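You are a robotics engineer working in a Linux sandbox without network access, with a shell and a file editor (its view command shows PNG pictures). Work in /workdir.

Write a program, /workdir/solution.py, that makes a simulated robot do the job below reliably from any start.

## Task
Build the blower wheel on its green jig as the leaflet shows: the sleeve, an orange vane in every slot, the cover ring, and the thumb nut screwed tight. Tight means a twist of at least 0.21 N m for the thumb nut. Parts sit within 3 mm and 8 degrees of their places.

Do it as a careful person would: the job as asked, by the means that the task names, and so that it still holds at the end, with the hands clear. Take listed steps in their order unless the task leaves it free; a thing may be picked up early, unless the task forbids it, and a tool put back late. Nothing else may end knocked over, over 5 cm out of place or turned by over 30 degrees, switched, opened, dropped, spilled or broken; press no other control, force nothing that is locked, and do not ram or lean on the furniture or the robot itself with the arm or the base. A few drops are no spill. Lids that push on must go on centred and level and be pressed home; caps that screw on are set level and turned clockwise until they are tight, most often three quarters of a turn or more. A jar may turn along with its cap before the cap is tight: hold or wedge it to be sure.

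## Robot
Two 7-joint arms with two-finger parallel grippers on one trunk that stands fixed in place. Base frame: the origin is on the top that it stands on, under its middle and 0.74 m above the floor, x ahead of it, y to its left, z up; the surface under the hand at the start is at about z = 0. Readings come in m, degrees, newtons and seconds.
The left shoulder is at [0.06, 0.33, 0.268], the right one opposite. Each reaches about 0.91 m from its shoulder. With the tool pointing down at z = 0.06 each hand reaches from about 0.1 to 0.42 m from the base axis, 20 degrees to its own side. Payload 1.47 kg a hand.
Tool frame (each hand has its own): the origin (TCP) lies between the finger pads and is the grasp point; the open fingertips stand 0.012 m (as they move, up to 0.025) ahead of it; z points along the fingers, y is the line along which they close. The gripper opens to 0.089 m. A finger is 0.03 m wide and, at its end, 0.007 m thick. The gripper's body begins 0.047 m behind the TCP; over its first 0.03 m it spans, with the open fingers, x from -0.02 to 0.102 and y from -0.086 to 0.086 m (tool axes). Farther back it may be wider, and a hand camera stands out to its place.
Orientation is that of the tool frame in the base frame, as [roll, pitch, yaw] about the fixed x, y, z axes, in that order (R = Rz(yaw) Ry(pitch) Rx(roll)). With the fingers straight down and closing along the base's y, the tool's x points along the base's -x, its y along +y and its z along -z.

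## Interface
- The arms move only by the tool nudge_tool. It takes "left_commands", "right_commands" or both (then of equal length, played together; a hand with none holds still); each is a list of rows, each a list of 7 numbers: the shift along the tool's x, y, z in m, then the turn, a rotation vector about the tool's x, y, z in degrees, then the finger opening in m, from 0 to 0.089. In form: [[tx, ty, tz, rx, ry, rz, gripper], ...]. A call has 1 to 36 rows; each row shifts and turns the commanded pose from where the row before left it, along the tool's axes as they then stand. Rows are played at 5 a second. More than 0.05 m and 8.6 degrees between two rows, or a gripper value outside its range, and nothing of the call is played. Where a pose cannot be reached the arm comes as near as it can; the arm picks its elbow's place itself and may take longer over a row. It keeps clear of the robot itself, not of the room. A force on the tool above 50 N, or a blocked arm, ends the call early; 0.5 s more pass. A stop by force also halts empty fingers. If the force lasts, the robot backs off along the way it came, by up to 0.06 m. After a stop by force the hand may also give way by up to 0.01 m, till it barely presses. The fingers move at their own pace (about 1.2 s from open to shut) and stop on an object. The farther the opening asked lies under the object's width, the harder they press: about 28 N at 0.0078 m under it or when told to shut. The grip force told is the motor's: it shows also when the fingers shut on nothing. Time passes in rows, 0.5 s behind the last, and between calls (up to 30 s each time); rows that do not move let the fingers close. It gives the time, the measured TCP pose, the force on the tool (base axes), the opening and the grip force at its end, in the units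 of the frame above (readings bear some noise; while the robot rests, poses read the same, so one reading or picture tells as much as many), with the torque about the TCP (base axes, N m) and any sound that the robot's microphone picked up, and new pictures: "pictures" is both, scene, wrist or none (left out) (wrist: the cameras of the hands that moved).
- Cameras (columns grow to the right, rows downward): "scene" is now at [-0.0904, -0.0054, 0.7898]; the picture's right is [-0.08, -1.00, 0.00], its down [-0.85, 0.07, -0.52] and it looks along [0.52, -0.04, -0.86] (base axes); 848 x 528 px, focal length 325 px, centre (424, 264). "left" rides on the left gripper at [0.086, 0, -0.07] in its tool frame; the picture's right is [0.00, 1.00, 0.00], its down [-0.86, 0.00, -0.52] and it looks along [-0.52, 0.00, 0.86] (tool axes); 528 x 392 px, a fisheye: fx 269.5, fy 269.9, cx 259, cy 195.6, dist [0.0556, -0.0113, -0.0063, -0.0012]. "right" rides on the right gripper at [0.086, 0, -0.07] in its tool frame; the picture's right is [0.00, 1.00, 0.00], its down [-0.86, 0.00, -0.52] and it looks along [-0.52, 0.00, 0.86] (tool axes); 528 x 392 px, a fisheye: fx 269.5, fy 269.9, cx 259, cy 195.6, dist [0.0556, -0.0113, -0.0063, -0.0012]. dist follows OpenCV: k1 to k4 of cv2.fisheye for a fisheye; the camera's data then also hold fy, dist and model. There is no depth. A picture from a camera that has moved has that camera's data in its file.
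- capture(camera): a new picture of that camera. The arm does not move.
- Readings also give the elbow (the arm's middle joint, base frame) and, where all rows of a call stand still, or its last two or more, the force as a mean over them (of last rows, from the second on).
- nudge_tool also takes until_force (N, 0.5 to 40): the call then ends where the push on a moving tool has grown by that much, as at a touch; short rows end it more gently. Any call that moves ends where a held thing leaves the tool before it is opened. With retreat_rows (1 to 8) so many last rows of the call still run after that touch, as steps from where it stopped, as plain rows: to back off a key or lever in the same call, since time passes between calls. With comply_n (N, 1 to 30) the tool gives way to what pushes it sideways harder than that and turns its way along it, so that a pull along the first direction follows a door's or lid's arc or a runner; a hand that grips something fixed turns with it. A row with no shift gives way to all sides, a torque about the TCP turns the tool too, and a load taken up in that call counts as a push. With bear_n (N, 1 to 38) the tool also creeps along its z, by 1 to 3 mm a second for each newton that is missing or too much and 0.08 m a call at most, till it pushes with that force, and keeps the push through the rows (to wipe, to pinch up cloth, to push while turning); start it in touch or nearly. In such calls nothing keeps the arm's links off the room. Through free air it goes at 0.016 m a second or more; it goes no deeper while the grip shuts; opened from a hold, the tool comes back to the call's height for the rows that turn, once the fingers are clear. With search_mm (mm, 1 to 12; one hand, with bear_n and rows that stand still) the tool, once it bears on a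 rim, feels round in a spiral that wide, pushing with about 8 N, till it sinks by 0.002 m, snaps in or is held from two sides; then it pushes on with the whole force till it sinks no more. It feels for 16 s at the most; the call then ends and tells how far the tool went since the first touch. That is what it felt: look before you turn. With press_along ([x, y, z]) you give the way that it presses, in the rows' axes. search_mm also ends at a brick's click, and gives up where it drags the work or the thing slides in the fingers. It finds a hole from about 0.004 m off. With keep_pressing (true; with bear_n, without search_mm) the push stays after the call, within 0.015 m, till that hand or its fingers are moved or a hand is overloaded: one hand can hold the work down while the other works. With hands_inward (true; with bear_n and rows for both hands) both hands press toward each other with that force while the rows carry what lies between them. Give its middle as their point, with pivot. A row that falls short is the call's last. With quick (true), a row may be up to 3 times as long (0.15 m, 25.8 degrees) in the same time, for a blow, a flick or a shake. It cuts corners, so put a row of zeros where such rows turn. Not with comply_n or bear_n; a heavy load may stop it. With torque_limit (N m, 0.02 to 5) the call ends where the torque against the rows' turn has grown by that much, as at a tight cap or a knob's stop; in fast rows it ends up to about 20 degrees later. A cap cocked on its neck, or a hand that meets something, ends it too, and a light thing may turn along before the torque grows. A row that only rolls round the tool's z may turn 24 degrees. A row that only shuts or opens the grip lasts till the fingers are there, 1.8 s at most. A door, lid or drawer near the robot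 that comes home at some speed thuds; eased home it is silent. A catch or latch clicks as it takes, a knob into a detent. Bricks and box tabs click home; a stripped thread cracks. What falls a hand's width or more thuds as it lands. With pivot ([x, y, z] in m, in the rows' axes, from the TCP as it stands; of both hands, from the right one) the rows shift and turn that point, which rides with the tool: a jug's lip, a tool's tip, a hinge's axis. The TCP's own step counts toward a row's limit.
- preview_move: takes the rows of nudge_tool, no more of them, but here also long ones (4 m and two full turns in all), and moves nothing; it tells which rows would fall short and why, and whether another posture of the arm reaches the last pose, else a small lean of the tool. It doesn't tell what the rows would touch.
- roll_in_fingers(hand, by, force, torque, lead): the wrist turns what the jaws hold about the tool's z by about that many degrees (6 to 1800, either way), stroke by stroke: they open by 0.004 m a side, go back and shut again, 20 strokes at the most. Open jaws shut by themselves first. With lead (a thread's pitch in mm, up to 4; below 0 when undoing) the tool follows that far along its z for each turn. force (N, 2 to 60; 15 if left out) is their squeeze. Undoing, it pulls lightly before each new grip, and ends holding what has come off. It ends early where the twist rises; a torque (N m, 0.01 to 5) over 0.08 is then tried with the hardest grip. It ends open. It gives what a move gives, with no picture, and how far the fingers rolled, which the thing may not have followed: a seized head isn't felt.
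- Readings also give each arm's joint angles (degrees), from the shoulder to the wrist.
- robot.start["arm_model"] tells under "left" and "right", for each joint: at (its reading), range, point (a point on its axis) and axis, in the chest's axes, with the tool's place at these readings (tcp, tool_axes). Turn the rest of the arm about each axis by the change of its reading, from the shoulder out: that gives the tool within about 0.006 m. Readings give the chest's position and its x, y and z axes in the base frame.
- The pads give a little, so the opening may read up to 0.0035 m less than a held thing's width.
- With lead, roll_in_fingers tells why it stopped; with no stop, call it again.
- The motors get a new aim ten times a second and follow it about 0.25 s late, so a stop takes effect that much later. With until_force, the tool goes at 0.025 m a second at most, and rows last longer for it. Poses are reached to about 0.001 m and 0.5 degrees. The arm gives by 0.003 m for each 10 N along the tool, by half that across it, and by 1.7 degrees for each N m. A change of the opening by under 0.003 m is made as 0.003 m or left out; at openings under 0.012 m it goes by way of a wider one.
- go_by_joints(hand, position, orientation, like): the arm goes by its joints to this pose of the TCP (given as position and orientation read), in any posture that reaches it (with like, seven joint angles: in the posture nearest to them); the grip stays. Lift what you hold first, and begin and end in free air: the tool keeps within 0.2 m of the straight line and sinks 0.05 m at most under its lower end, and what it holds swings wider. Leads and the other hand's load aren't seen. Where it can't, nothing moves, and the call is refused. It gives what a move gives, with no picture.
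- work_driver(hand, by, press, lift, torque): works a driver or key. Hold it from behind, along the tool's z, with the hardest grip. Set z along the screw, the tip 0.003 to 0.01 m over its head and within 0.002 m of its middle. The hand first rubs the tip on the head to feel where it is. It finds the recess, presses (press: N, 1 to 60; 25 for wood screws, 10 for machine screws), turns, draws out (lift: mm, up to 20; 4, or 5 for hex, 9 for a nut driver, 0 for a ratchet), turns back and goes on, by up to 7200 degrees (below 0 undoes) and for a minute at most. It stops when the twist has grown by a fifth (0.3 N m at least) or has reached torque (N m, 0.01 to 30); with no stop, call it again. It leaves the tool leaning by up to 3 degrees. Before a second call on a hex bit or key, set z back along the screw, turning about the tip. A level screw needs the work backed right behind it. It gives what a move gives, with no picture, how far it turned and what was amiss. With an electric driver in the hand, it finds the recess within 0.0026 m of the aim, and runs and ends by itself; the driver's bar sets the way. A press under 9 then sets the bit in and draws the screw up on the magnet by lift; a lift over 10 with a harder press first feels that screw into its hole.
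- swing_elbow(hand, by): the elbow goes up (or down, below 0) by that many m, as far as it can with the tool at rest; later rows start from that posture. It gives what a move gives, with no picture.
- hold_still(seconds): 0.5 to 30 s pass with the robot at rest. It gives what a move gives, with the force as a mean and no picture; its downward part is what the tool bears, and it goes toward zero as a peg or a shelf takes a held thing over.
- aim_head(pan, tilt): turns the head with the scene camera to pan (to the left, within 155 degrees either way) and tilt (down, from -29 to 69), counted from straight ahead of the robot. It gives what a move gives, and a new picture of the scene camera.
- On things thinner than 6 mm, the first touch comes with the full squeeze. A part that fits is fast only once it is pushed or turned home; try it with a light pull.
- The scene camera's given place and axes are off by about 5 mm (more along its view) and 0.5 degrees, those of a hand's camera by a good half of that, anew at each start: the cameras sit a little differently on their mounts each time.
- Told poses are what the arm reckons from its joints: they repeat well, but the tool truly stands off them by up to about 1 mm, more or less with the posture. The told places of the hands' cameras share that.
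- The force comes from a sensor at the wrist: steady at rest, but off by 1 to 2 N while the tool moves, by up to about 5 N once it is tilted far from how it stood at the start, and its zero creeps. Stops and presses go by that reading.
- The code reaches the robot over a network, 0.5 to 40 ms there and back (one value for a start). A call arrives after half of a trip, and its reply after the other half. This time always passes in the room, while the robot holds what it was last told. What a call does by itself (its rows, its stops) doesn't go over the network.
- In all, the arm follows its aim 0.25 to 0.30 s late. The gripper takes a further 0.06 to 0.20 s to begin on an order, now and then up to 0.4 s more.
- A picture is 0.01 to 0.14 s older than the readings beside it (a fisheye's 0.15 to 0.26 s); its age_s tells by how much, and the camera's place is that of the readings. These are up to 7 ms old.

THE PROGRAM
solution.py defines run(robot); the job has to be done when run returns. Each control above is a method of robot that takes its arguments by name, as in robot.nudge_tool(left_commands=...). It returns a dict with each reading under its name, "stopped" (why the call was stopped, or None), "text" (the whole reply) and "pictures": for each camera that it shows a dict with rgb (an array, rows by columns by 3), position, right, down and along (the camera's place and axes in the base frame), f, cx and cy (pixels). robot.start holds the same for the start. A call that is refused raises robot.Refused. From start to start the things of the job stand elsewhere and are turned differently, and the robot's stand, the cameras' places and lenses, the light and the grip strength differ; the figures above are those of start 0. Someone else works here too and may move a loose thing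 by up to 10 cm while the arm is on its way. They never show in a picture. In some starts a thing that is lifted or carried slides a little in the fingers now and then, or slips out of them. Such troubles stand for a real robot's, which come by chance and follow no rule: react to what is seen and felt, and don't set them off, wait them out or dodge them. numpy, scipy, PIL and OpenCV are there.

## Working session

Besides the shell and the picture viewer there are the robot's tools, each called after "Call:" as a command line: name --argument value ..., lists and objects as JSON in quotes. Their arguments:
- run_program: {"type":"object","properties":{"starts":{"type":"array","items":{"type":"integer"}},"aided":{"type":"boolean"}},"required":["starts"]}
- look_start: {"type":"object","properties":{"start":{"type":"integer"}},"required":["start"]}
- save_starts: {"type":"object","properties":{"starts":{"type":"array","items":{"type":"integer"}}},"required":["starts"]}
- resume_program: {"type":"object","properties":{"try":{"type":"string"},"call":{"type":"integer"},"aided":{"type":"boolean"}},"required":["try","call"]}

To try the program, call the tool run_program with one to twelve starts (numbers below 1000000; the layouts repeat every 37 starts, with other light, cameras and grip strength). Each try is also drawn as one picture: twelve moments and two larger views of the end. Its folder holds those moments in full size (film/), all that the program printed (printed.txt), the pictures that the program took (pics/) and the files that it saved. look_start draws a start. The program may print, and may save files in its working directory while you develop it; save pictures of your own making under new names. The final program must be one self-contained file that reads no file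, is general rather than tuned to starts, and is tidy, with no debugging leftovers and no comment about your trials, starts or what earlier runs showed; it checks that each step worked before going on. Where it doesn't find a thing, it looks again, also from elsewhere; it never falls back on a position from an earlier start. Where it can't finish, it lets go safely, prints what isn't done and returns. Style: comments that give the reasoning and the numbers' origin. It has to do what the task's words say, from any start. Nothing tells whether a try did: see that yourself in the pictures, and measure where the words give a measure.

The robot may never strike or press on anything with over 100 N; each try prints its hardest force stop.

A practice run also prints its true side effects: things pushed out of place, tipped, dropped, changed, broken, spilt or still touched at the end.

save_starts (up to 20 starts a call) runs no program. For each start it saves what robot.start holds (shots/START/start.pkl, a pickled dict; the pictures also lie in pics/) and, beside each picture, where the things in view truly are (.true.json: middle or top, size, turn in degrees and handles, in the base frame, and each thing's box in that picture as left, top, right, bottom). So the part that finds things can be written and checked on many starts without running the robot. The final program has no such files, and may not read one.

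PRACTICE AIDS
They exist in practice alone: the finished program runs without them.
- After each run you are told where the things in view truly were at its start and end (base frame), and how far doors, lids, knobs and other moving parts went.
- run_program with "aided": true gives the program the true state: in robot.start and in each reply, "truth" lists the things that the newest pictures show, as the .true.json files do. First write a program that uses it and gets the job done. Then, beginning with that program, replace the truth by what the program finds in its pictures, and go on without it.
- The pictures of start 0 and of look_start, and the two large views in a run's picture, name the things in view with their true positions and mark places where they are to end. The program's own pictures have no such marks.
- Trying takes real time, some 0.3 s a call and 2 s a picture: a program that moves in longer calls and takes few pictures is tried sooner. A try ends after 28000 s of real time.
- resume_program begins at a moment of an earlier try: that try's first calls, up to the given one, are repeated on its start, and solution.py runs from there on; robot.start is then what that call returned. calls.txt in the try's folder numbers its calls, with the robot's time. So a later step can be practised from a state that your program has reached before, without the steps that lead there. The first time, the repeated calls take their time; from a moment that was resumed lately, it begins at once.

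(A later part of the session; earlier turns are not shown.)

```bash
cd /workdir; sed -n 1,480p dev/p3_job.py
```

```text
# ------------------------------------------------------------------ keeping clear

# A finger's thickness at several places along the tool's z; the last ones are its links.
FINGER = np.array([(0.007, TIP), (0.010, 0.005), (0.018, -0.020), (0.034, -0.036), (0.042, -0.050)])


def hand_outline(opening, step=0.015):
    """Points on the gripper in its tool frame: fingers, their links, palm, camera and wrist."""
    across = np.arange(-0.015, 0.0151, step)
    profile = [p for a, b in zip(FINGER, FINGER[1:]) for p in np.linspace(a, b, int(np.linalg.norm(b - a) / step) + 2)]
    # Over the last 16 mm the links hardly close any further.
    points = [(x, side * (max(opening, 0.016 * (z < -0.02)) / 2 + share * y), z)
              for x in across for side in (-1, 1) for y, z in profile for share in (0, 0.5, 1)]
    points += [(x, y, z) for x in np.arange(0.102, -0.02, -step) for y in across * 5 / 3 for z in (-0.047, -0.09)]
    points += [(*(0.055 * heading(a)[:2]), z) for a in range(0, 360, 30) for z in (-0.08, -0.14, -0.20, -0.27)]
    return np.array(points)


def lifted(pose):
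    """The pose raised to travel height; less beside the shoulder, where the wrist would meet the upper arm."""
    return pose.at(max(pose.place[2], np.interp(apart(pose.place, SHOULDER), (0.11, 0.15), (0.115, TRAVEL))))


def leaflet_gap(points, leaflet):
    foot, direction = leaflet
    back, left = (points - foot) @ heading(direction), (points - foot) @ heading(direction + 90)
    front = (points[..., 2] * LEAFLET_RUN - back * LEAFLET_HEIGHT) / np.hypot(LEAFLET_RUN, LEAFLET_HEIGHT)
    # The next kit's leaflet goes on where this one ends on the left.
    return np.max([front, -left - LEAFLET_WIDTH / 2, points[..., 2] - LEAFLET_HEIGHT], axis=0)


class Relief:
    """A height map round one place, fine enough to fit fingertips in between things."""
    STEP, REACH = 0.001, 0.18

    def __init__(self, place, posts, boxes, leaflet, views):
        grid = level_grid(square(place, self.REACH), 0.0, self.STEP)
        self.corner = grid[0, 0, :2]
        # The jig's lugs are known only by their colour.
        height = 0.006 * np.median([view.sample(view.green, grid + 0.006 * UP) for view in views], axis=0).round()
        # The leaflet is a slope, taken 2 mm nearer than it was seen.
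        height = np.maximum(height, (0.002 - leaflet_gap(grid, leaflet)) * np.hypot(1, LEAFLET_HEIGHT / LEAFLET_RUN))
        for middle, radius, top in posts:
            height = np.maximum(height, top * (np.linalg.norm(grid[..., :2] - middle[:2], axis=-1) < radius))
        for box in boxes:
            inside = (abs((grid - box.middle) @ box.axes[:, :2]) < box.half[:2]).all(-1)
            height = np.maximum(height, (box.middle[2] + box.half[2]) * inside)
        self.maps = {spare: cv2.dilate(np.float32(height), cv2.getStructuringElement(cv2.MORPH_ELLIPSE, (2 * spare + 1,) * 2))
                     for spare in (0, 1, 2, 4)}

    def read(self, image, points):
        cells = np.clip(np.rint((points[..., :2] - self.corner) / self.STEP).astype(int), 0, min(image.shape) - 1)
        return image[cells[..., 0], cells[..., 1]]

    def sunk(self, points, spare=0):
        """How deep the lowest of the points lies in things that are made wider by so many mm."""
        return (self.read(self.maps[spare], points) - points[..., 2]).max(-1)

    def gap(self, points, level):
        """How far the points are from anything that stands higher than this level."""
        return self.STEP * self.read(cv2.distanceTransform(np.uint8(self.maps[0] < level), cv2.DIST_L2, 5), points)


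def pad_contact(faces, pose):
    """Area in square mm of the smaller of the two patches where the pads would meet these faces."""
    x, _, z = np.moveaxis((faces - pose.place) @ pose.axes, -1, 0)
    return ((abs(x) < 0.015) & (z < TIP)).sum(1).min() / 4


def tip_lag(opening):
    """The fingers swing on links, so their tips stand back as they open (measured by touch)."""
    return np.interp(opening, (0.03, 0.036, 0.045, 0.06), (0.0, 0.0006, 0.0018, 0.004))


@dataclass(frozen=True)
class Turnover:
    """How a fallen thing is taken so that the left hand can get hold of its free end and turn it."""
    grips: tuple  # the axes of its box along which it can be gripped
    leans: tuple  # of the right hand, toward the free end
    edge: float  # how far the right fingers' edge stands from the thing's middle, toward the free end
    turn: float  # 0 for a thing that only has to be brought into the open


# Fingertips that stand flat on the table tend to ride over a 2 mm edge; their corners hold it.
VANE_TURNOVER = Turnover((0, 1, 2), (-15, -24), -0.008, 90.0)
TURNOVERS = {SLEEVE: Turnover((0, 2), (0,), -0.008, 90.0), NUT: Turnover((0,), (0,), 0.004, 180.0)}


@dataclass(frozen=True)
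class Pinch:
    """One way to take a fallen thing."""
    box: Box
    axis: int  # the box's axis along which the fingers close
    lean: float
    pose: Pose
    inward: np.ndarray  # the direction in which the fingers go in
    opening: float
    ready: bool  # whether the left hand can take it over as it is


def plan_pinches(boxes, turnover, relief, failed):
    """Ways to take a thing that is one of these boxes, best first; failed lists the kinds that did not hold."""
    options = []
    backs = np.arange(0.0, 0.02, 0.0005)
    for box, axis, side, lean in product(boxes, turnover.grips, (1, -1), {*turnover.leans, -15, 15, 28, 42}):
        y = side * box.axes[:, axis]
        if abs(y[2]) > 0.65:
            continue
        x = np.cross(UP, y) / np.hypot(y[0], y[1])
        y = y if abs(y[2]) > 0.06 else np.cross(x, UP)  # less of a slope is the picture's error
        inward = np.cross(x, y)
        axes = Rotation.from_rotvec(-np.radians(lean) * y).as_matrix() @ np.column_stack([x, y, inward])
        corner = np.array([0.015 if lean > 0 else -0.015, 0, TIP])  # the fingers' lowest
        base = posed(box.middle + 0.008 * inward - axes @ corner, axes, bearing(box.middle - SHOULDER))
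        faces = np.array([box.face(axis, 1), box.face(axis, -1)])
        for spare, play in ((4, 0.012), (2, 0.008), (1, 0.005)):
            opening = 2 * box.half[axis] + play
            points = np.r_[hand_outline(opening, 0.003), hand_outline(2 * box.half[axis], 0.005)] @ axes.T
            for step in range(-11, 9):
                pose = base.moved((0.003 * step - turnover.edge) * x)
                clear = relief.sunk(pose.place + points - backs[:, None, None] * inward, spare) < 0.0003
                pose = pose.moved(-backs[clear.argmax()] * inward)
                contact = pad_contact(faces, pose) if clear.any() and pose.in_reach else 0
                if contact > 3:
                    flat = abs(box.axes[2, 1]) > 0.995 and box.middle[2] < box.half[1] + 0.005
                    ready = flat and turnover.turn > 0 and axis == 0 and lean in turnover.leans and step == 0
                    cost = (abs(lean) / 60 + abs(y[2]) + abs(pose.winding) / 600 + 20 * abs(0.003 * step - turnover.edge)
                            + pose.cramped / 2 - min(contact / 20, 1) - spare / 4 - 3 * ready + 2 * failed.count((axis, lean)))
                    options.append((cost, Pinch(box, axis, lean, pose, inward, opening, ready)))
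    return [pinch for _, pinch in sorted(options, key=lambda option: option[0])]


def plan_drags(box, relief, leaflet):
    """Ways to slide a flat thing to a freer place under the shut fingertips, best first: (pose, shift)."""
    top = box.middle + box.half[1] * box.axes[:, 1] * np.sign(box.axes[2, 1])
    shifts = heading(np.arange(0, 360, 10))[:, None] * np.arange(0, 0.12, 0.004)[:, None]
    places = top + shifts
    gap = relief.gap(places, box.middle[2])
    # It turns by itself as it brushes past things, so only its width has to fit through.
    passable = gap > min(gap[0, 0], box.half[0]) - 0.002
    room = (np.minimum(gap, 0.035) + np.minimum(relief.gap(places, 0.003), 0.035) - 0.05 * np.linalg.norm(shifts, axis=-1)
            + np.minimum(np.linalg.norm(places - SHOULDER, axis=-1), 0.19) + np.minimum(leaflet_gap(places, leaflet), 0.06))
    options = []
    for yaw, lean in product(range(0, 360, 15), (0, 14, 26, 36)):
        pose = Pose(top, unwound(top, yaw), lean)
        pose = pose.moved(-pose.axes @ [0.015 * (lean > 0), 0, TIP])
        if pose.in_reach and abs(box.axes[2, 1]) > 0.6:
            points = pose.place + hand_outline(0.0, 0.008) @ pose.axes.T + shifts[:, :, None]
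            clear = passable & (relief.sunk(points, 2) < 0.001) & (leaflet_gap(points, leaflet).min(-1) > 0.005)
            gain = (room - room[0, 0]) * np.cumprod(clear, axis=1)
            if gain.max() > 0.005:
                options.append((lean / 4000 + abs(pose.winding) / 30000 - gain.max(), pose, shifts.reshape(-1, 3)[gain.argmax()]))
    return [option[1:] for option in sorted(options, key=lambda option: option[0])]


# ------------------------------------------------------------------ the job

LEFT_REST = Pose(np.array([0.25, 0.45, 0.34]), 0.0)  # off the bench, on the left arm's own side
LEFT_ENTRY = Pose(np.array([0.30, 0.20, 0.30]), 0.0)


class Builder:
    def __init__(self, robot):
        self.robot = robot
        self.hand, self.left = Hand(robot, "right"), Hand(robot, "left")
        self.mount = np.zeros(6)
        self.scene = self.disc = self.leaflet = self.rack = None
        self.turn = 0.0
        self.loose = {}  # part: middle of its top, where it was last seen
        self.racked = []  # middles of the feet of the vanes in the rack
        self.filled = []  # numbers of the slots that hold a vane
        self.mounted = []
        self.wheel_top = POCKET_TOP  # height of the wheel's rim so far
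        self.carried = 0.0  # width of what the right hand has lifted
        self.lost_at = None  # after a trouble: where what was carried left the hand
        DROP['b'] = self  # dev
        self.surveys = 0

    # ---- looking and getting about

    def look(self, tag=''):
        reply = self.robot.capture(camera="right")
        save(reply, self, tag)  # dev
        return View(reply["pictures"]["right"], self.mount)

    def fixtures(self, skip=None):
        """The round things on the bench, as upright cylinders: (middle, radius, height)."""
        posts = [(SHOULDER, 0.063, 0.015), (SHOULDER, 0.05, 0.4), (np.zeros(3), 0.045, 0.8),
                 (self.disc, 0.086, 0.012), (self.disc, DISC_RADIUS, DISC_TOP), (self.disc, SLEEVE.radius, SPINDLE_TOP)]
        for part, place in self.loose.items():
            if part is not skip:
                posts += [(place, part.radius, part.height)] + [(place, RING_OUTER, RING_PLATE)] * (part is RING)
        return posts

    def posts(self, skip=None):
        """All that stands on the bench, the rack and the wheel roughly taken as cylinders too."""
        return (self.fixtures(skip) + [(self.disc, 0.085, DISC_TOP), (self.disc, DISC_RADIUS, self.wheel_top), (self.disc, 0.015, 0.1)]
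                + [(foot, VANE_WIDTH / 2, RACK_FLOOR + VANE_HEIGHT) for foot in self.racked]
                + [(foot, 0.024, RACK_TOP) for foot in rack_feet(self.rack)])

    def vanes(self):
        return ([standing(foot, self.rack[2]) for foot in self.racked]
                + [standing(*slot_pose(self.disc, self.turn, k)) for k in self.filled])

    def relief(self, place, views):
        boxes = [standing(at_height(self.rack, 0), self.rack[2], (*RACK_PLATE, RACK_FLOOR))]
        boxes += [standing(foot, self.rack[2], (*POCKET, RACK_TOP - RACK_FLOOR)) for foot in rack_feet(self.rack)]
        boxes += [standing(*slot_pose(self.disc, self.turn, k), (*POCKET, POCKET_TOP - DISC_TOP)) for k in range(SLOTS)]
        cover = [(self.disc, RING_OUTER, RING.seat + RING_PLATE)] * (RING in self.mounted)
        return Relief(place, self.fixtures() + cover, boxes + self.vanes(), self.leaflet, views)

    def clearance(self, pose, opening, skip=None):
        points = pose.place + hand_outline(opening) @ pose.axes.T
        gaps = [np.maximum(np.linalg.norm(points[:, :2] - middle[:2], axis=1) - radius, points[:, 2] - height).min()
                for middle, radius, height in self.posts(skip)]
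        return min(*gaps, leaflet_gap(points, self.leaflet).min())

    def roomy(self, pose):
        """The nearest upright pose where the hand can turn all round, clear of leaflet, shoulder and trunk."""
        place = at_height(pose.place, max(pose.place[2], TRAVEL))
        if self.leaflet:
            foot, direction = self.leaflet
            sweep = 0.12 - (place[2] + 0.047) * LEAFLET_RUN / LEAFLET_HEIGHT
            if place[2] < 0.23:
                place = place - heading(direction) * max((place - foot) @ heading(direction) + sweep + 0.02, 0)
        reach = apart(place, SHOULDER)
        place = at_height(SHOULDER + (place - SHOULDER) * max(0.22 / reach, 1), place[2])
        place[0] = max(place[0], np.sqrt(max(0.17 ** 2 - place[1] ** 2, 0)))
        return Pose(place, pose.yaw)

    def way(self, start, goal, stride=1):
        """Poses that lead up, over and down to the goal."""
        up, over = lifted(start), lifted(goal)
        stops = [up, over]
        if apart(start.place, goal.place) > 0.06 or abs(start.yaw - goal.yaw) > 20:
            stops = [up, self.roomy(up), self.roomy(over), over]
        return [up] + [pose for a, b in zip(stops, stops[1:]) for pose in arc(a, b, stride)] + [goal]

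    def travel(self, goal, opening=None, rest=0):
        """Go up, over and down to the goal; where that lies low or among things, the last of the way is felt."""
        hand, above = self.hand, goal
        if opening is not None and hand.place[2] < 0.11:
            hand.go(lifted(hand.pose))  # the fingers spread only once they are clear
        # At 0.08 the fingertips clear any loose part, at 0.13 the spindle too.
        while above.place[2] < 0.08 or (above.place[2] < 0.13 and self.clearance(above, opening or hand.opening) < 0.008):
            above = above.moved(0.005 * UP)
        hand.go(*self.way(hand.pose, above), opening=opening, rest=rest)
        if above is not goal:
            log('   felt way', mm(above.place[2] - goal.place[2]))  # dev
            hand.go(goal, step=0.005, until_force=5, rest=rest)

    def can_visit(self, *goals):
        if any(max(goal.place[2], other.place[2]) < 0.15 and apart(goal.wrist, other.wrist) < 0.02
               for goal in goals for other in self.hand.denied):
            return False
        stops = [self.hand.pose, *goals]
        return self.hand.reaches([pose for a, b in zip(stops, stops[1:]) for pose in self.way(a, b, stride=4)])

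    def move_left(self, *goals, opening=None):
        stops = [self.left.pose, *goals]
        self.left.go(*(pose for a, b in zip(stops, stops[1:]) for pose in arc(a, b, shoulder=self.left.shoulder)), opening=opening)

    # ---- finding out where things are

    def survey(self):
        """Three overlapping views of the bench, from above the leaflet's top edge; each time from other places."""
        views, aside = [], (0.0, 0.06, -0.06)[self.surveys % 3]
        self.surveys += 1
        for y in sorted((-0.40, -0.19, 0.03), reverse=bool(self.hand.place[1] > -0.19)):
            self.travel(Pose(np.array([0.35, y + aside, 0.25]), 0.0), WIDE, rest=3)
            views.append(self.look('survey'))
        return views

    def look_round(self, place):
        """Three close views of this place from different sides; from nearer the jig where the arm cannot get over it."""
        views = []
        for side in sorted((-115, 0, 115), reverse=bool(self.hand.pose.winding < 0)):
            for share in (0.0, 0.25, 0.5, 1.0):
                pose = self.roomy(Pose(at_height(place + share * (self.disc - place), 0), 0.0))
                pose = replace(pose, yaw=bearing(pose.place - SHOULDER) + side)
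                if share == 1.0 or self.can_visit(pose, self.roomy(Pose(self.disc, 0.0))):
                    break
            self.travel(pose, WIDE, rest=3)
            views.append(self.look('round'))
        return views

    def make_room(self):
        """The left hand starts over the bench and the right beside it: change that, passing above the leaflet."""
        self.left.go(self.left.pose.moved([-0.03, 0, 0]).at(0.34))
        self.move_left(Pose(np.array([0.34, 0.1, 0.34]), -90.0), LEFT_REST)
        self.scene = View(self.robot.capture(camera="scene")["pictures"]["scene"])
        start = self.hand.pose.at(0.32)
        self.hand.go(start, *arc(start, Pose(np.array([0.35, -0.40, 0.30]), 0.0)))

    def find_kit(self):
        views = self.survey()
        jigs = [jig for jig in map(spot_jig, views + [self.scene]) if jig is not None]
        if not jigs:
            raise Trouble("the green jig is not to be seen")
        jig = np.median(jigs, axis=0)
        self.leaflet = fit_leaflet([self.scene] + views, jig)
        if self.leaflet is None:
            raise Trouble("the leaflet, which the hand must keep clear of, is not to be seen")

        # Views from all round tell the camera's shift; the far ones tell how it is turned.
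        near = []
        for yaw in (-70, 10, 90, 170):
            self.travel(Pose(at_height(jig, 0.14) - 0.025 * heading(yaw), yaw), rest=3)
            near.append(self.look('disc'))
        jig = np.median([jig] + [place for place in map(spot_jig, near) if place is not None], axis=0)
        views = near + views
        self.disc, self.turn, mount, share = fit_disc(views, jig, 0.0, self.mount, calibrate=True)
        log('disc', mm(self.disc), self.turn, mm(mount[:3]), np.degrees(mount[3:]), share)  # dev
        if share < 0.3:
            raise Trouble("the disc's rim is not seen well enough")
        self.mount = mount
        for view in views:
            view.set_mount(mount)
        self.rack = fit_rack(views, lambda p: (leaflet_gap(p, self.leaflet) > 0.01) & (np.linalg.norm(p - self.disc, axis=-1) > 0.09))
        if self.rack is None:
            raise Trouble("the rack of vanes is not to be seen")
        self.racked = [foot for foot in rack_feet(self.rack) if any(vane_shows(view, foot, self.rack[2]) > 0.8 for view in views)]
        log('rack', mm(self.rack[:2]), self.rack[2], len(self.racked))  # dev
        for part in (RING, NUT, SLEEVE):
            taken = [(self.disc, 0.09)] + [(foot, 0.02) for foot in rack_feet(self.rack)]
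            taken += [(place, 0.058 if other is RING else 0.02) for other, place in self.loose.items() if part is SLEEVE]
            spots = self.spots(part, views, taken)
            if spots:
                self.loose[part] = spots[0]

    def on_bench(self, points):
        """Whether these places belong to this kit: the table ends 0.355 m right of the jig, the next kit begins 0.31 m left of it."""
        points = points * [1, 1, 0]
        return ((np.linalg.norm(points - SHOULDER, axis=-1) > 0.068) & (np.linalg.norm(points, axis=-1) > 0.08)
                & (leaflet_gap(points, self.leaflet) > 0.0) & (abs(points[..., 1] - self.disc[1] + 0.03) < 0.325))

    def spots(self, part, views, taken=()):
        """Places where the part seems to stand, first those that most views agree on; taken lists circles to leave out."""
        found = []
        for view in views:
            for score, place in spot_part(view, part):
                if self.on_bench(place) and all(apart(place, middle) > radius for middle, radius in taken):
                    place, bore, outline = measure_top(view, part, place)
                    found.append((score + bore * outline, place))
        votes = [(sum(s for s, other in found if apart(place, other) < 0.008), score, place) for score, place in found]
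        log(part.name, [(round(v, 2), round(s, 2), *mm(p)[:2].round()) for v, s, p in votes])  # dev
        spots = []
        for total, _, place in sorted(votes, key=lambda vote: vote[:2], reverse=True):
            if total > 0.6 and all(apart(place, other) > 0.02 for other in spots):
                spots.append(place)
        return spots

    def locate(self, part):
        """If the part's place is not known, search the bench for it, and stand it up if it has fallen over."""
        def measure(views, near):
            top = fit_upright(views, part, near)
            log('TRUE', TRUE(self, part.name))  # dev
            if top is not None and self.plan_pick(part, top):
                self.loose[part] = top
                spots.clear()
                return [], None
            boxes = fit_lying_sleeve(views, near, self.on_bench) if part is SLEEVE else fit_fallen_nut(views, near)
            if not boxes and RING in self.mounted and apart(near, self.disc) < RING_INNER:
                spots[:0] = self.clear_round(near)  # the ring hides it
            return boxes, TURNOVERS[part] if top is None else replace(TURNOVERS[part], turn=0.0)

        if part in [*self.loose, *self.mounted]:
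            return
        if self.lost_at is not None and apart(self.lost_at, self.disc) < 0.03 and self.slid_home(part):
            self.mounted.append(part)
            return
        views = self.survey()
        spots = self.spots(part, views)[:4]
        if part is SLEEVE:
            spots += spot_lying_sleeve(views, self.on_bench)
        elif part is NUT:
            spots += spot_patches(views, [view.yellow for view in views], self.on_bench)[:2]
        if self.lost_at is not None:
            spots.sort(key=lambda spot: apart(spot, self.lost_at))
        log('NOTE spots', [mm(s[:2]).round().tolist() for s in spots])  # dev
        if part is RING:
            self.level_ring(spots)
        elif (middle := self.turn_up(spots, measure)) is not None:
            self.stand_aside(part, self.take_from_left(part, middle))
        if part not in [*self.loose, *self.mounted]:
            raise Trouble(f"the {part.name} cannot be found or reached")

    def sight(self, view, part, near, within, axes):
        """The middle of the part's top, which must still be near there."""
        top, bore, outline = measure_top(view, part, near, within, axes)
        log('   sight', part.name, mm(near), mm(top - near), round(bore, 2), round(outline, 2))  # dev
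        if bore < 0.4 or bore + outline < 0.75:
            raise Trouble(f"the {part.name} is no longer where it was seen")
        return top

    # ---- sleeve, ring and nut

    def plan_pick(self, part, top, least=0.002, axes=np.eye(3)):
        """A pose for taking the part that leaves the least room, its lean from the part's axis and a finger opening; or None."""
        options = []
        for lean, yaw, play in product((0, 8, 14, 20, 26, 32), range(0, 360, 15), (0.02, 0.012)):
            pose = posed(top, axes @ Pose(top, yaw, lean).axes, bearing(top - SHOULDER))
            # A leaning fingertip's lower corner must not come nearer to the table.
            pose = pose.moved(-(part.hold - 0.015 * np.sin(np.radians(lean))) * axes[:, 2] - TIP * pose.axes[:, 2])
            room = self.clearance(pose, 2 * part.radius + play, part)
            if pose.in_reach and room > least:
                cost = lean / 10 + abs(pose.winding) / 300 + 1.5 * pose.cramped - 100 * min(room, 0.02) - 60 * play
                options.append((cost, pose, lean, 2 * part.radius + play))
        for _, pose, lean, opening in sorted(options, key=lambda option: option[0])[:80]:
            if self.can_visit(pose, self.roomy(pose)):
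                return pose, lean, opening
        return None

    def pick(self, part, least=0.002, axes=np.eye(3)):
        """Take the part from where it stands.

        Returns the middle of its top in the tool frame, the lean at which the hand holds it upright,
        and for the ring a spoke's angle to the hand.
        """
        hand, up = self.hand, axes[:, 2]
        top = self.loose.pop(part)  # if anything goes wrong from here on, it is looked for anew
        plan = self.plan_pick(part, top, least, axes)
        if plan is None:
            raise Trouble(f"the {part.name} lies out of reach")
        grasp, lean, opening = plan
        self.travel(grasp.moved(0.06 * up), opening, rest=3)
        view = self.look('hover')
        seen = self.sight(view, part, top, 0.012, axes)
        spoke = spoke_angle(view, at_height(seen, RING_PLATE)) if part is RING else 0.0
        grasp = grasp.moved(seen - top)
        hand.go(grasp.moved(0.05 * up))
        if hand.lower(grasp, step=0.004) > 0.001:
            raise Trouble(f"the fingers meet something on their way round the {part.name}")
        hand.follow([], rest=3)
        self.sight(self.look('down'), part, seen, 0.004, axes)
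        hand.grip(0.0)
        if abs(hand.opening - 2 * part.radius) > 0.004:
            raise Trouble(f"the fingers did not get hold of the {part.name}")
        log('   grip', hand.reply['right_grip_force'])  # dev
        held = (seen - hand.felt_place) @ hand.felt_axes
        self.lift_off()
        DROP['armed'] = DROP['plan'].get(part.name, 0) > 0 and axes[2, 2] == 1; DROP['plan'][part.name] = DROP['plan'].get(part.name, 0) - DROP['armed']  # dev
        return held, lean, spoke - grasp.yaw

    def sink(self, seat, force, slack, search):
        """Lower what is held to its seat, feeling round for the hole if it is caught; returns the way left."""
        hand = self.hand
        left = hand.lower(seat.moved(-0.005 * UP), force, step=0.001) - 0.005
        log('   left', mm(left))  # dev
        if left > slack:
            hand.follow([], rest=2, bear_n=6, search_mm=search, press_along=[float(v) for v in -UP @ hand.axes])
            left = hand.felt_place[2] - seat.place[2]
            log('   searched', mm((hand.felt_place - seat.place) @ seat.axes))  # dev
        return left

    def lift_off(self):
        """Begin to carry what has just been gripped, unless it is caught somewhere."""
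        self.hand.go(self.hand.pose.moved(0.012 * UP), step=0.004, until_force=12)
        self.carried = self.hand.opening

    def release(self, play):
        self.hand.grip(min(self.hand.opening + play, WIDE))
        self.carried = 0.0

    def put_down(self, pose):
        """Lower what is held till it touches, at about this pose, and leave it there."""
        self.travel(pose.moved(0.035 * UP))
        self.hand.lower(pose.moved(-0.015 * UP), 3, step=0.001)
        self.release(0.012)
        self.hand.go(lifted(self.hand.pose))

    def bare_spot(self):
        """The place beside the jig that is farthest from everything else, the robot above all."""
        def room(spot):
            return min(leaflet_gap(spot, self.leaflet) - 0.03, apart(spot, SHOULDER) - 0.2, np.linalg.norm(spot) - 0.2,
                       *(apart(spot, middle) - radius for middle, radius, _ in self.posts()))

        return max((at_height(self.disc, 0) + r * heading(a) for r in (0.13, 0.15, 0.17, 0.19) for a in range(0, 360, 10)), key=room)
```

```bash
cd /workdir; sed -n 480,760p dev/p3_job.py
```

```text
        return max((at_height(self.disc, 0) + r * heading(a) for r in (0.13, 0.15, 0.17, 0.19) for a in range(0, 360, 10)), key=room)

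    def stand_aside(self, part, held, lean=0.0):
        """Stand the held part on the bare table; held is the middle of its top in the tool frame."""
        top = at_height(self.bare_spot(), part.height)
        poses = [Pose(top, unwound(top, yaw), lean) for yaw in range(0, 360, 15)]
        poses = [pose.moved(-pose.axes @ held) for pose in poses if abs(pose.winding) < 140]
        self.put_down(max(poses, key=lambda pose: min(self.clearance(pose, 0.045), 0.03) - 1e-5 * abs(pose.winding)))
        self.loose[part] = top

    def free_nut(self):
        """A nut between the shoulder and the jig can be hemmed in once the vanes stand: move it first."""
        self.locate(NUT)
        self.wheel_top = RING.seat + RING_PLATE
        hemmed_in = self.plan_pick(NUT, self.loose[NUT], least=0.006) is None
        self.wheel_top = POCKET_TOP
        if hemmed_in:
            log('NOTE nut hemmed in')  # dev
            self.stand_aside(NUT, *self.pick(NUT)[:2])

    def mount_part(self, part):
        """Put the part on the spindle."""
        hand = self.hand
        self.locate(part)
        if part in self.mounted:
            return
        held, lean, spoke = self.pick(part)
        outward = bearing(self.disc - SHOULDER)
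        # The leaflet shows one of the ring's spokes pointing ahead.
        yaw = outward + (wrap(-spoke - outward, 120) if part is RING else 0)
        seat = Pose(at_height(self.disc, part.seat + part.height), yaw, lean)
        seat = seat.moved(-seat.axes @ (held * [1, 0, 1]))
        # The nut stops on its thread, some 7.5 mm short of its seat.
        slack = 0.010 if part is NUT else 0.003
        for search in (3, 5):
            self.travel(seat.moved((SPINDLE_TOP + 0.018 - part.seat) * UP), rest=3)
            view = self.look('over')
            expected = hand.felt_place + hand.felt_axes @ held
            top, *fit = measure_top(view, part, expected, 0.016)
            # A part slides straight down, so it is where the line of sight meets that line.
            slid = expected[2] - meeting([(view.origin, top - view.origin), (expected, UP)], expected)[2]
            log('   shift', part.name, mm((top - expected) @ hand.felt_axes), fit, hand.opening, 'slid', mm(slid))  # dev
            slid = slid if slid > 0.0025 and max(fit) > 0.4 else 0.0
            # If anything goes wrong from here on, it is let go where it is: a nut on its thread would lift the wheel.
            self.carried, self.lost_at = 0.0, self.disc
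            if self.sink(seat.moved(slid * UP), 4, slack, search) < slack + 0.002:
                self.release(0.012)
                self.mounted.append(part)
                return
            self.lift_off()
        raise Trouble(f"the {part.name} does not go down the spindle")

    def over_spindle(self, opening):
        """Go to where the fingertips stand 23 mm over the spindle."""
        hand, goal = self.hand, Pose(at_height(self.disc, 0.145), bearing(self.disc - SHOULDER))
        if apart(hand.place, self.disc) > 0.03:
            self.travel(goal)
        hand.go(hand.pose.at(0.145))
        hand.go(*arc(hand.pose, goal), opening=opening, rest=4)

    def grip_on_spindle(self, part, top):
        """Shut the fingers round the spindle just below this height; tells whether they hold the part."""
        hand = self.hand
        self.over_spindle(2 * part.radius + 0.016)
        hand.lower(hand.pose.at(top - 0.009 + TIP))
        hand.grip(0.0)
        return abs(hand.opening - 2 * part.radius) < 0.004

    def slid_home(self, part):
        """Whether a sleeve or nut that slipped over the spindle has found its own way down; the ring is looked at instead."""
        if part is RING:
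            return False
        home = self.grip_on_spindle(part, self.feel_top() if part is NUT else part.seat + part.height)
        self.release(0.012)
        return home

    def set_ring(self):
        if self.lost_at is not None:
            # A ring that fell may have knocked vanes out.
            self.locate(RING)
            if RING not in self.mounted:
                self.set_vanes()
        self.mount_part(RING)
        self.align_ring()

    def align_ring(self):
        """The ring may have turned in the fingers, or as they let go."""
        hand = self.hand
        for _ in range(3):
            self.over_spindle(0.06)
            off = spoke_angle(self.look('spokes'), at_height(self.disc, RING.seat + RING_PLATE))
            log('NOTE spokes', round(off, 1), TRUE(self, 'ring'))  # dev
            if abs(off) < 2:
                return
            if not self.grip_on_spindle(RING, RING.seat + RING.height):
                raise Trouble("the cover ring's hub cannot be gripped")
            # Lifted a little, it does not drag the vanes along.
            pose = hand.pose
            turned = replace(pose, yaw=pose.yaw - off)
            hand.go(pose.moved(0.002 * UP), turned.moved(0.002 * UP), turned, step=0.001)
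            self.release(0.012)
        raise Trouble("the cover ring's spokes do not stay as the leaflet shows them")

    def feel_top(self):
        """Height of what is topmost on the spindle, felt with the shut fingertips."""
        self.over_spindle(0.0)
        lowest = SPINDLE_TOP - 0.004
        top = lowest + self.hand.lower(self.hand.pose.at(lowest + TIP), 3, step=0.001)
        log('NOTE top', mm(top))  # dev
        return top

    def screw_on_nut(self):
        """The nut's height tells where to grip it, and in the end that the whole stack is seated."""
        hand = self.hand
        self.locate(NUT)
        if self.lost_at is not None and NUT not in self.mounted:
            self.set_ring()  # a falling nut may have turned it, or it had to come off to free the nut
        self.mount_part(NUT)
        tight, twist = False, 0.32  # half as much again as the job's 0.21 N m
        for _ in range(10):
            top = self.feel_top()
            home = top < NUT.seat + NUT.height + 0.001
            if tight and home:
                return
            if not self.grip_on_spindle(NUT, top):
                self.mounted.remove(NUT)
                raise Trouble("the thumb nut is not on the spindle")
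            # A nut that is tight while it stands high has jammed on its way, and is backed off first.
            way = {"by": -360, "lead": -1.25} if tight else {"by": 1800, "lead": 1.25}  # the thread is M8 x 1.25
            reply = self.robot.roll_in_fingers(hand="right", force=25, torque=twist, **way)
            hand.settle(reply)
            hand.asked = hand.opening
            log('NOTE rolled', reply['stopped'], reply.get('fingers rolled'), twist)  # dev
            tight = not tight and "torque asked for" in (reply["stopped"] or "")
            if home:
                twist = max(twist - 0.035, 0.22)  # if that did not stop it, the fingers slip before they get there
        raise Trouble("the thumb nut does not come tight")

    # ---- things that have fallen

    def reach_round(self, boxes, relief, turnover, failed):
        """Lower the open fingers round a fallen thing; returns the pinch that fitted in, or None."""
        hand = self.hand
        barred = []
        for pinch in plan_pinches(boxes, turnover, relief, failed)[:200]:
            if len(barred) > 4:
                break
            pose, inward = pinch.pose, pinch.inward
            hover, outline = pose.moved(-0.02 * inward), pose.place + hand_outline(pinch.opening, 0.003) @ pose.axes.T
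            if (any(np.allclose(pose.axes, other.axes, atol=0.1) and apart(pose.place, other.place) < 0.005 for other in barred)
                    or leaflet_gap(outline, self.leaflet).min() < 0.002 or not self.can_visit(hover, pose, self.roomy(hover))):
                continue
            try:
                self.travel(hover, pinch.opening, rest=2)
            except Trouble:  # the arm would come too near the robot's own body, for one
                barred.append(pose)
                log('NOTE barred on the way')  # dev
                continue
            # Fingertips that are to stand on something are sent 1.5 mm too far, to be sure that they do.
            beyond = tip_lag(pinch.opening) + 0.0015 * (relief.sunk(outline) > -0.001)
            hand.follow([pose.moved(beyond * inward)], step=0.001, until_force=3)
            short = (pose.place - hand.felt_place) @ inward + tip_lag(pinch.opening)
            log('NOTE pinch', 'ready' * bool(pinch.ready), 'ax', pinch.axis, 'lean %.0f roll %.0f' % (pose.lean, pose.roll), 'op', mm(pinch.opening), 'short', mm(short), 'beyond', mm(beyond))  # dev
            faces = np.array([pinch.box.face(pinch.axis, side) for side in (1, -1)])
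            if pad_contact(faces, pose.moved((0.001 - short) * inward)) > 2:
                return pinch
            hand.go(hover)
            barred.append(pose)
        log('NOTE no pinch')  # dev
        return None

    def lift_pinched(self, pinch):
        """Shut the fingers and lift; returns the thing's box in the tool frame, or None if they do not hold it."""
        hand, box = self.hand, pinch.box
        hand.grip(0.0)
        axes = hand.felt_axes.T @ box.axes
        if pinch.axis != 1 and abs(hand.opening - 2 * box.half[1]) < VANE_THICK / 2:
            axes = np.eye(3)  # it stood on its edge, and is held by its broad sides
            log('NOTE on edge')  # dev
        elif abs(hand.opening - 2 * box.half[pinch.axis]) > 0.003:
            log('NOTE pinch failed', self.hand.opening)  # dev
            hand.grip(pinch.opening)
            return None
        held = Box((box.middle - hand.felt_place) @ hand.felt_axes * [1, 0, 1], axes, box.half)
        self.lift_off()
        return held

    def drag(self, box, relief):
        """Slide a fallen thing out of its corner; returns the places where it may lie then, none if there is no way."""
        hand = self.hand
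        for pose, shift in plan_drags(box, relief, self.leaflet)[:20]:
            hover = pose.moved(0.015 * UP)
            if self.can_visit(hover, pose, pose.moved(shift), self.roomy(pose.moved(shift))):
                self.travel(hover, 0.0, rest=2)
                hand.lower(pose.moved(-0.01 * UP), 3, step=0.001)
                start = hand.place
                if start[2] > pose.place[2] + 0.0025:
                    log('NOTE drag high', mm(start - pose.place))  # dev
                    continue  # the hand has met something else
                hand.go(hand.pose.moved(-0.0015 * UP), step=0.001)  # the arm's give makes this some 5 N
                log('NOTE pressed', hand.force)  # dev
                hand.follow([hand.pose.moved(shift)], step=0.004, until_force=10)
                log('NOTE drag', mm(shift), 'lean', pose.lean, 'yaw', round(pose.yaw), mm(start - pose.place), mm(hand.place - start), hand.reply['stopped'])  # dev
                return [box.middle + hand.place - start, box.middle]  # it may have stayed behind
        log('NOTE no drag')  # dev
        return []

    def lay_flat(self, held):
        """Lay what is held on the bare table, crosswise to the arm so that either end can be taken; returns the place."""
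        spot, pose = self.bare_spot(), self.hand.pose
        # Its broad side is turned as far down as the wrist allows; from there it topples onto that side.
        pose = max((Pose(spot, pose.yaw, lean, roll) for lean in range(-24, 25, 6) for roll in range(-24, 25, 6)),
                   key=lambda p: abs(p.axes[2] @ held.axes[:, 1]) - 1e-4 * (abs(p.lean) + abs(p.roll)))
        yaw = pose.yaw + bearing(spot - SHOULDER) + 90 - bearing(pose.axes @ held.axes[:, 2])
        poses = [replace(pose, yaw=unwound(spot, yaw + turn)) for turn in (0, 180, 45, 135, 225, 315)]
        low = abs(pose.axes @ held.axes)[2] @ held.half
        poses = [p.moved(low * UP - p.axes @ held.middle) for p in poses]
        poses = [p.at(max(p.place[2], -(hand_outline(self.hand.opening) @ p.axes[2]).min())) for p in poses]
        self.put_down(max(poses, key=lambda p: min(self.clearance(p, self.hand.opening + 0.012), 0.01) + p.in_reach))
        return spot

    def pass_to_left(self, held, lean, turn):
        """The left hand takes the free end from the side and turns it; returns the thing's middle after that."""
        hand, left = self.hand, self.left
        # Both arms reach this place over the bench, with the free end pointing ahead.
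        self.travel(Pose(np.array([min(0.305, self.leaflet[0][0] - 0.1), -0.06, 0.235]), 180.0, lean), rest=2)
        middle = hand.felt_place + hand.felt_axes @ held.middle
        # The two hands' fingers pass each other at 4 mm, and the left tips go 10 mm past the middle.
        edge = (hand.felt_place + hand.felt_axes @ [-0.015, 0, 0.003])[0]
        vise = Pose(np.array([edge + 0.004 + 0.015, middle[1] + TIP - 0.010, middle[2]]), 0.0, 0.0, -90.0)
        self.move_left(LEFT_ENTRY, vise.moved([0, 0.05, 0]), opening=2 * held.half[1] + 0.014)
        if left.follow([vise], step=0.004, until_force=4):
            raise Trouble("the left hand cannot get round the fallen thing")
        left.grip(0.0)
        log('NOTE vise', left.opening, left.force)  # dev
        if left.opening < held.half[1]:
            raise Trouble("the left fingers shut on nothing")
        carried = (middle - left.felt_place) @ left.felt_axes * [1, 0, 1]
        self.release(0.016)
        hand.go(hand.pose.moved(0.06 * UP))
        self.move_left(replace(vise, lean=turn))
        left.follow([], rest=2)
        return left.felt_place + left.felt_axes @ carried

    def withdraw_left(self):
        """The left hand lets go and goes back to its side."""
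        left = self.left
        if apart(left.place, LEFT_REST.place) > 0.02:
            left.grip(min(left.opening + 0.014, WIDE))
            left.go(left.pose.moved(0.06 * left.axes[:, 2] * -1))
            self.move_left(replace(left.pose, lean=0.0), LEFT_ENTRY, LEFT_REST)

    def take_off_ring(self):
        top = at_height(self.disc, RING.seat + RING.height)
        if not self.grip_on_spindle(RING, top[2]):
            raise Trouble("the cover ring's hub cannot be gripped")
        held = (top - self.hand.felt_place) @ self.hand.felt_axes
        self.mounted.remove(RING)
        self.lift_off()
        self.stand_aside(RING, held)

    def clear_round(self, place):
        """Make room round a place in or at the wheel; lists the place if there was anything to take away.

        The ring comes off first; after that, the two nearest vanes go back in the rack.
        """
        near = sorted((apart(slot_pose(self.disc, self.turn, k)[0], place), k) for k in self.filled)
        near = [k for distance, k in near[:2] if distance < 0.07]
        if near and RING in self.mounted:
            self.take_off_ring()
        else:
            for k in near:
                self.rack_vane(k, place)
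        return [place] * bool(near)

    def turn_up(self, spots, measure):
        """Find a fallen thing at one of these spots and have the left hand turn it; returns its middle there, or None.

        measure(views, spot) gives its boxes and its turnover. Where it lies askew or on something, it is
        first taken anyhow and laid on the bare table; where the fingers get no hold, it is dragged into
        the open, or else room is made round it.
```

```bash
cd /workdir; sed -n 760,1033p dev/p3_job.py
```

```text
        the open, or else room is made round it.
        """
        failed = []
        for _ in range(12):
            if not spots:
                break
            views = self.look_round(spots[0])
            boxes, turnover = measure(views, spots.pop(0))
            if not boxes:
                continue
            relief = self.relief(boxes[0].middle, views)
            # Its shaded lower edge hardly shows, so it tends to be seen above what it rests on.
            rise = np.clip(relief.sunk(np.r_[boxes[0].face(1, 1), boxes[0].face(1, -1)]), -0.002, 0.0)
            boxes = [replace(box, middle=box.middle + rise * UP) for box in boxes]
            pinch = self.reach_round(boxes, relief, turnover, failed) if len(failed) < 3 else None
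            if pinch is None:
                failed, spots[:0] = [], self.drag(boxes[0], relief) or self.clear_round(boxes[0].middle)
            elif (held := self.lift_pinched(pinch)) is None:
                failed, spots[:0] = failed + [(pinch.axis, pinch.lean)], [pinch.box.middle]
            elif not pinch.ready or abs(held.axes[1, 1]) > 0.5:
                failed, spots[:0] = [], [self.lay_flat(held)]
            else:
                return self.pass_to_left(held, pinch.lean, turnover.turn)
        return None

    def take_from_left(self, part, middle):
        """Take the upright part from the left hand; returns the middle of its top in the tool frame."""
        hand = self.hand
        top = middle + part.height / 2 * UP
        # The left hand has the sleeve's lower end, but the nut's near side.
        grasp = Pose(top + [0.011, 0, TIP - 0.009], 0.0) if part is NUT else Pose(top + [0, 0, TIP - 0.013], -90.0)
        self.travel(grasp.moved(0.025 * UP), 2 * part.radius + 0.014)
        hand.lower(grasp, step=0.004)
        hand.grip(0.0)
        log('NOTE regrip', hand.opening, hand.force)  # dev
        if abs(hand.opening - 2 * part.radius) > 0.004:
            raise Trouble(f"the {part.name} is not where the left hand should have it")
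        self.carried = hand.opening
        self.withdraw_left()
        return (top - hand.felt_place) @ hand.felt_axes * [1, 0, 1]

    def level_ring(self, spots):
        """Find the ring at one of these spots or on the wheel; if it lies on something, stand it on the bare table."""
        seated = at_height(self.disc, RING.seat + RING.height)
        for spot in [*spots, seated] + ([] if self.lost_at is None else [self.lost_at]):
            fit = fit_fallen_ring(self.look_round(spot), spot, seated)
            log('TRUE', TRUE(self, 'ring'))  # dev
            if fit is not None:
                break
        else:
            return
        top, axes = fit
        if np.linalg.norm(top - seated) < 0.003:
            self.mounted.append(RING)
            return
        self.loose[RING] = top
        if top[2] > RING.height + 0.002:
            # Over its own plate the fingers have room, even where that dips into the wheel's outline.
            held, lean, _ = self.pick(RING, -0.03, axes)
            self.hand.go(self.hand.pose.moved(0.04 * UP), step=0.004)
            self.stand_aside(RING, held, lean)

    def raise_vane(self):
        """Get a fallen vane upright in the left hand; returns the middle of its foot there, or None."""
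        def measure(views, near):
            log('TRUE', TRUE(self, 'vane'))  # dev
            return fit_stray_vane(views, self.vanes(), near), VANE_TURNOVER

        views = self.survey()
        spots = spot_patches(views, [stray_orange(view, self.vanes())[0] for view in views], self.on_bench)
        spots.sort(key=lambda spot: apart(spot, self.rack if self.lost_at is None else self.lost_at))
        log('NOTE spots', [mm(s[:2]).round().tolist() for s in spots])  # dev
        middle = self.turn_up(spots, measure)
        return None if middle is None else middle - VANE_HEIGHT / 2 * UP

    # ---- vanes

    def plan_vane(self, k, feet, yaws):
        """Which of the vanes to take for slot k, with the poses for taking it and for setting it."""
        middle, direction = slot_pose(self.disc, self.turn, k)
        options = []
        for (index, foot), lean, a, b in product(enumerate(feet), (0, 8, 14, 20, 26), yaws, (direction, direction + 180)):
            poses = [Pose(p, unwound(p, yaw), lean) for p, yaw in ((foot, a), (middle, b))]
            poses = [p.moved((VANE_HEIGHT - VANE_HOLD) * UP - TIP * p.axes[:, 2]) for p in poses]
            if all(p.in_reach for p in poses):
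                cost = lean / 10 + sum(abs(p.winding) / 200 + 1.5 * p.cramped for p in poses) + 8 * apart(foot, SHOULDER)
                options.append((cost, index, *poses))
        for _, index, grasp, seat in sorted(options, key=lambda option: option[0])[:40]:
            if self.can_visit(grasp, seat):
                return index, grasp, seat
        raise Trouble("no vane can be brought to its slot")

    def pull_vane(self, foot, grasp, opening):
        """Take an upright vane from a pocket or from the left hand; returns the middle of its foot in the tool frame."""
        hand = self.hand
        self.travel(grasp.moved(0.025 * UP), opening)
        hand.lower(grasp, step=0.004)
        hand.grip(0.0)
        if hand.opening < VANE_THICK / 2:
            raise Trouble("the fingers shut on nothing")
        held = (foot - hand.felt_place) @ hand.felt_axes * [1, 0, 1]
        self.withdraw_left()
        self.lift_off()
        return held

    def take_vane(self, k):
        """Take a vane for slot k; returns the middle of its foot in the tool frame and the pose for setting it."""
        # A fallen vane comes first, as it may be in the way; one that is hemmed in waits till the rack is empty.
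        missing, rack_empty = len(self.racked) + len(self.filled) < SLOTS, not self.racked
        foot = self.raise_vane() if missing and (self.lost_at is not None or rack_empty) else None
        if foot is not None:
            _, grasp, seat = self.plan_vane(k, [foot], [-90.0])
        elif not rack_empty:
            index, grasp, seat = self.plan_vane(k, self.racked, [self.rack[2], self.rack[2] + 180])
            foot = self.racked.pop(index)
        else:
            raise Trouble("a fallen vane cannot be found or reached")
        held = self.pull_vane(foot, grasp, 0.024)
        if foot[2] < 0.1: DROP['armed'] = DROP['plan'].get('vane', 0) > 0 and not missing and DROP['rng'].random() < 0.45; DROP['plan']['vane'] = DROP['plan'].get('vane', 0) - DROP['armed']  # dev
        return held, seat

    def set_vane(self, k):
        hand = self.hand
        held, seat = self.take_vane(k)
        corner = held + VANE_WIDTH / 2 * heading(seat.yaw) @ seat.axes
        slid = 0.0
        for search in (1, 2, 3, 3):
            # From this height the slot's near half shows in front of the vane.
            self.travel(seat.moved((0.028 + slid) * UP), rest=3)
            view = self.look('vover')
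            shift = vane_corner(view, hand.felt_place + hand.felt_axes @ corner, hand.felt_axes)
            if shift is None:
                raise Trouble("the vane is not in the fingers")
            # The corner's height is seen only to within 2.5 mm, so less than that is not a slide.
            slid = shift[1] if shift[1] > 0.0025 else 0.0
            centre, turn, _, share = fit_disc([view], self.disc, self.turn, self.mount, [k])
            middle, direction = slot_pose(centre, turn, k)
            aim = Pose(middle, seat.yaw + wrap(direction - seat.yaw, 180), seat.lean)
            aim = aim.moved(slid * UP - aim.axes @ (held + [0, shift[0], 0]))
            log('   corner', shift, mm(held), 'slot', mm((aim.place - seat.place) @ aim.axes), 'turn', round(turn, 2), mm(centre - self.disc), round(share, 2), len(slot_marks(view, centre, turn, [k])))  # dev
            hand.go(aim.moved((0.014 if slid else 0.010) * UP), step=0.005)
            log('   VANE', k, 'lean', seat.lean)  # dev
            left = self.sink(aim, 10, 0.002, search)
            hand.follow([], rest=2)
            sunk = vane_corner(self.look('vseat'), hand.felt_place + hand.felt_axes @ corner, hand.felt_axes)
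            log('   sunk', sunk, mm((hand.felt_place - aim.place) @ aim.axes))  # dev
            # In the slot its foot is hidden; beside the pocket it would go just as deep, but show.
            if left < 0.004 and sunk is not None and sunk[1] - shift[1] < -0.003:
                self.release(0.0105)
                self.filled.append(k)
                self.wheel_top = RING.seat + RING_PLATE
                self.lost_at = None
                hand.go(hand.pose.moved(0.03 * UP), step=0.01)
                return
            hand.go(hand.pose.moved(0.012 * UP), step=0.004)
        raise Trouble("a vane does not go into its slot")

    def rack_vane(self, k, away):
        """Put the vane from slot k back in the rack, far from this place."""
        log('NOTE clearing', k)  # dev
        feet = [foot for foot in rack_feet(self.rack) if not self.is_racked(foot)]
        feet = sorted(feet, key=lambda foot: apart(foot, away))[-2:]
        index, pocket, slot = self.plan_vane(k, feet, [self.rack[2], self.rack[2] + 180])
        self.filled.remove(k)
        held = self.pull_vane(slot_pose(self.disc, self.turn, k)[0], slot, 0.012)
        pocket = replace(pocket, place=feet[index] - pocket.axes @ held)
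        self.travel(pocket.moved(0.014 * UP), rest=2)
        if self.sink(pocket, 6, 0.002, 3) > 0.004:
            raise Trouble("a vane does not go back into the rack")
        self.release(0.0105)
        self.racked.append(feet[index])

    def is_racked(self, foot):
        return any(apart(foot, other) < 0.001 for other in self.racked)

    def count_vanes(self, place, seats, known):
        """Which of these seats (foot, direction) round this place hold a vane; known tells which did before."""
        views = self.look_round(place)
        shares = np.array([[vane_shows(view, *seat) for view in views] for seat in seats])
        # A vane seen edge on hardly shows, and one that lies across an empty seat looks much like one in it.
        facing = np.array([[(view.origin - foot) @ heading(direction + 90) for view in views] for foot, direction in seats])
        weights = facing ** 2 * np.isfinite(shares) + 1e-12
        shares = np.average(np.nan_to_num(shares), axis=1, weights=weights)
        log('   count', np.round(shares, 2).tolist())  # dev
        # A seated vane gives 0.7 at the least, mostly over 0.88; one that stands beside its slot gives about 0.6.
        return shares > np.where(known, 0.66, 0.88)

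    def count_wheel(self):
        seats = [slot_pose(self.disc, self.turn, k) for k in range(SLOTS)]
        self.filled = list(np.flatnonzero(self.count_vanes(self.disc, seats, np.isin(range(SLOTS), self.filled))))

    def set_vanes(self):
        if self.lost_at is not None:
            feet = rack_feet(self.rack)
            known = [self.is_racked(foot) for foot in feet]
            self.racked = list(feet[self.count_vanes(self.rack, [(foot, self.rack[2]) for foot in feet], known)])
            self.count_wheel()
            log('NOTE racked', len(self.racked), 'filled', len(self.filled))  # dev
        while len(self.filled) < SLOTS:
            # Beginning with the slot on the rack's side.
            self.set_vane(next(k for k in np.roll(range(SLOTS), 3) if k not in self.filled))
        self.count_wheel()
        if len(self.filled) < SLOTS:
            raise Trouble("a slot is empty")

    # ---- when something goes wrong

    def let_go(self):
        """Put down what is still held, and get both hands clear."""
        hand = self.hand
        if self.carried or self.lost_at is None:
            self.lost_at = hand.place
        # Fingers that have lost a part may have shut on something else, such as the spindle.
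        if self.carried and abs(hand.opening - self.carried) < VANE_THICK / 2:
            self.carried = 0.0
            self.withdraw_left()
            self.lift_off()
            self.lost_at = spot = self.bare_spot()
            self.put_down(Pose(at_height(spot, TIP + 0.018), bearing(spot - SHOULDER), hand.pose.lean))
        else:
            self.release(0.008)
            hand.go(lifted(hand.pose))
            self.withdraw_left()

    def attempt(self, action, *args):
        """Returns what went wrong, or None."""
        try:
            action(*args)
        except (Trouble, self.robot.Refused, ValueError) as trouble:  # the last comes from a fit on a spoiled picture
            print(f"Trouble: {trouble}.")
            log('TROUBLE', trouble)  # dev
            if isinstance(trouble, ValueError): import traceback; log('CRASH', traceback.format_exc()[-400:].replace('\n', '|'))  # dev
            return trouble
        return None

    def repeat(self, step, *args):
        """Try a step till it works, or fails eight times without getting further; returns what went wrong then."""
        self.lost_at, failures, furthest = None, 0, 0
        while failures < 8:
            trouble = self.attempt(step, *args)
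            if not trouble:
                break
            for _ in range(3):
                if not self.attempt(self.let_go):
                    break
            failures = 1 if len(self.filled) > furthest else failures + 1
            furthest = max(furthest, len(self.filled))
        return trouble


def TRUE(b, name):  # dev
    return [(mm(t['centre']).tolist(), t['yaw'], t['tilt']) for t in (LAST[0] or []) if name in t['name'] and (t['tilt'] > 4 or name != 'vane')]  # dev
def run(robot):
    robot = Counted(robot)  # dev
    DROP['rng'] = np.random.default_rng(int(robot.start['pictures']['scene']['rgb'].sum())); DROP['plan'] = dict(PLAN)  # dev
    builder = Builder(robot)
    steps = [("clearing the bench", builder.make_room),
             ("finding the kit", builder.find_kit),
             ("setting the sleeve", builder.mount_part, SLEEVE),
             ("keeping the nut in reach", builder.free_nut),
             ("setting the vanes", builder.set_vanes),
             ("setting the cover ring", builder.set_ring),
             ("screwing the thumb nut tight", builder.screw_on_nut)]
    for index, (_, *step) in enumerate(steps):
        trouble = builder.repeat(*step)
        if trouble:
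            print(f"Given up because {trouble}. Not done: {', '.join(name for name, *_ in steps[index:])}.")
            break
    else:
        print("The wheel is built and the thumb nut is tight.")
        log('NOTE DONE')  # dev
    builder.hand.follow([builder.hand.pose.at(max(builder.hand.place[2], 0.2))])
    builder.look('end')  # dev
PLAN = {}  # dev
```

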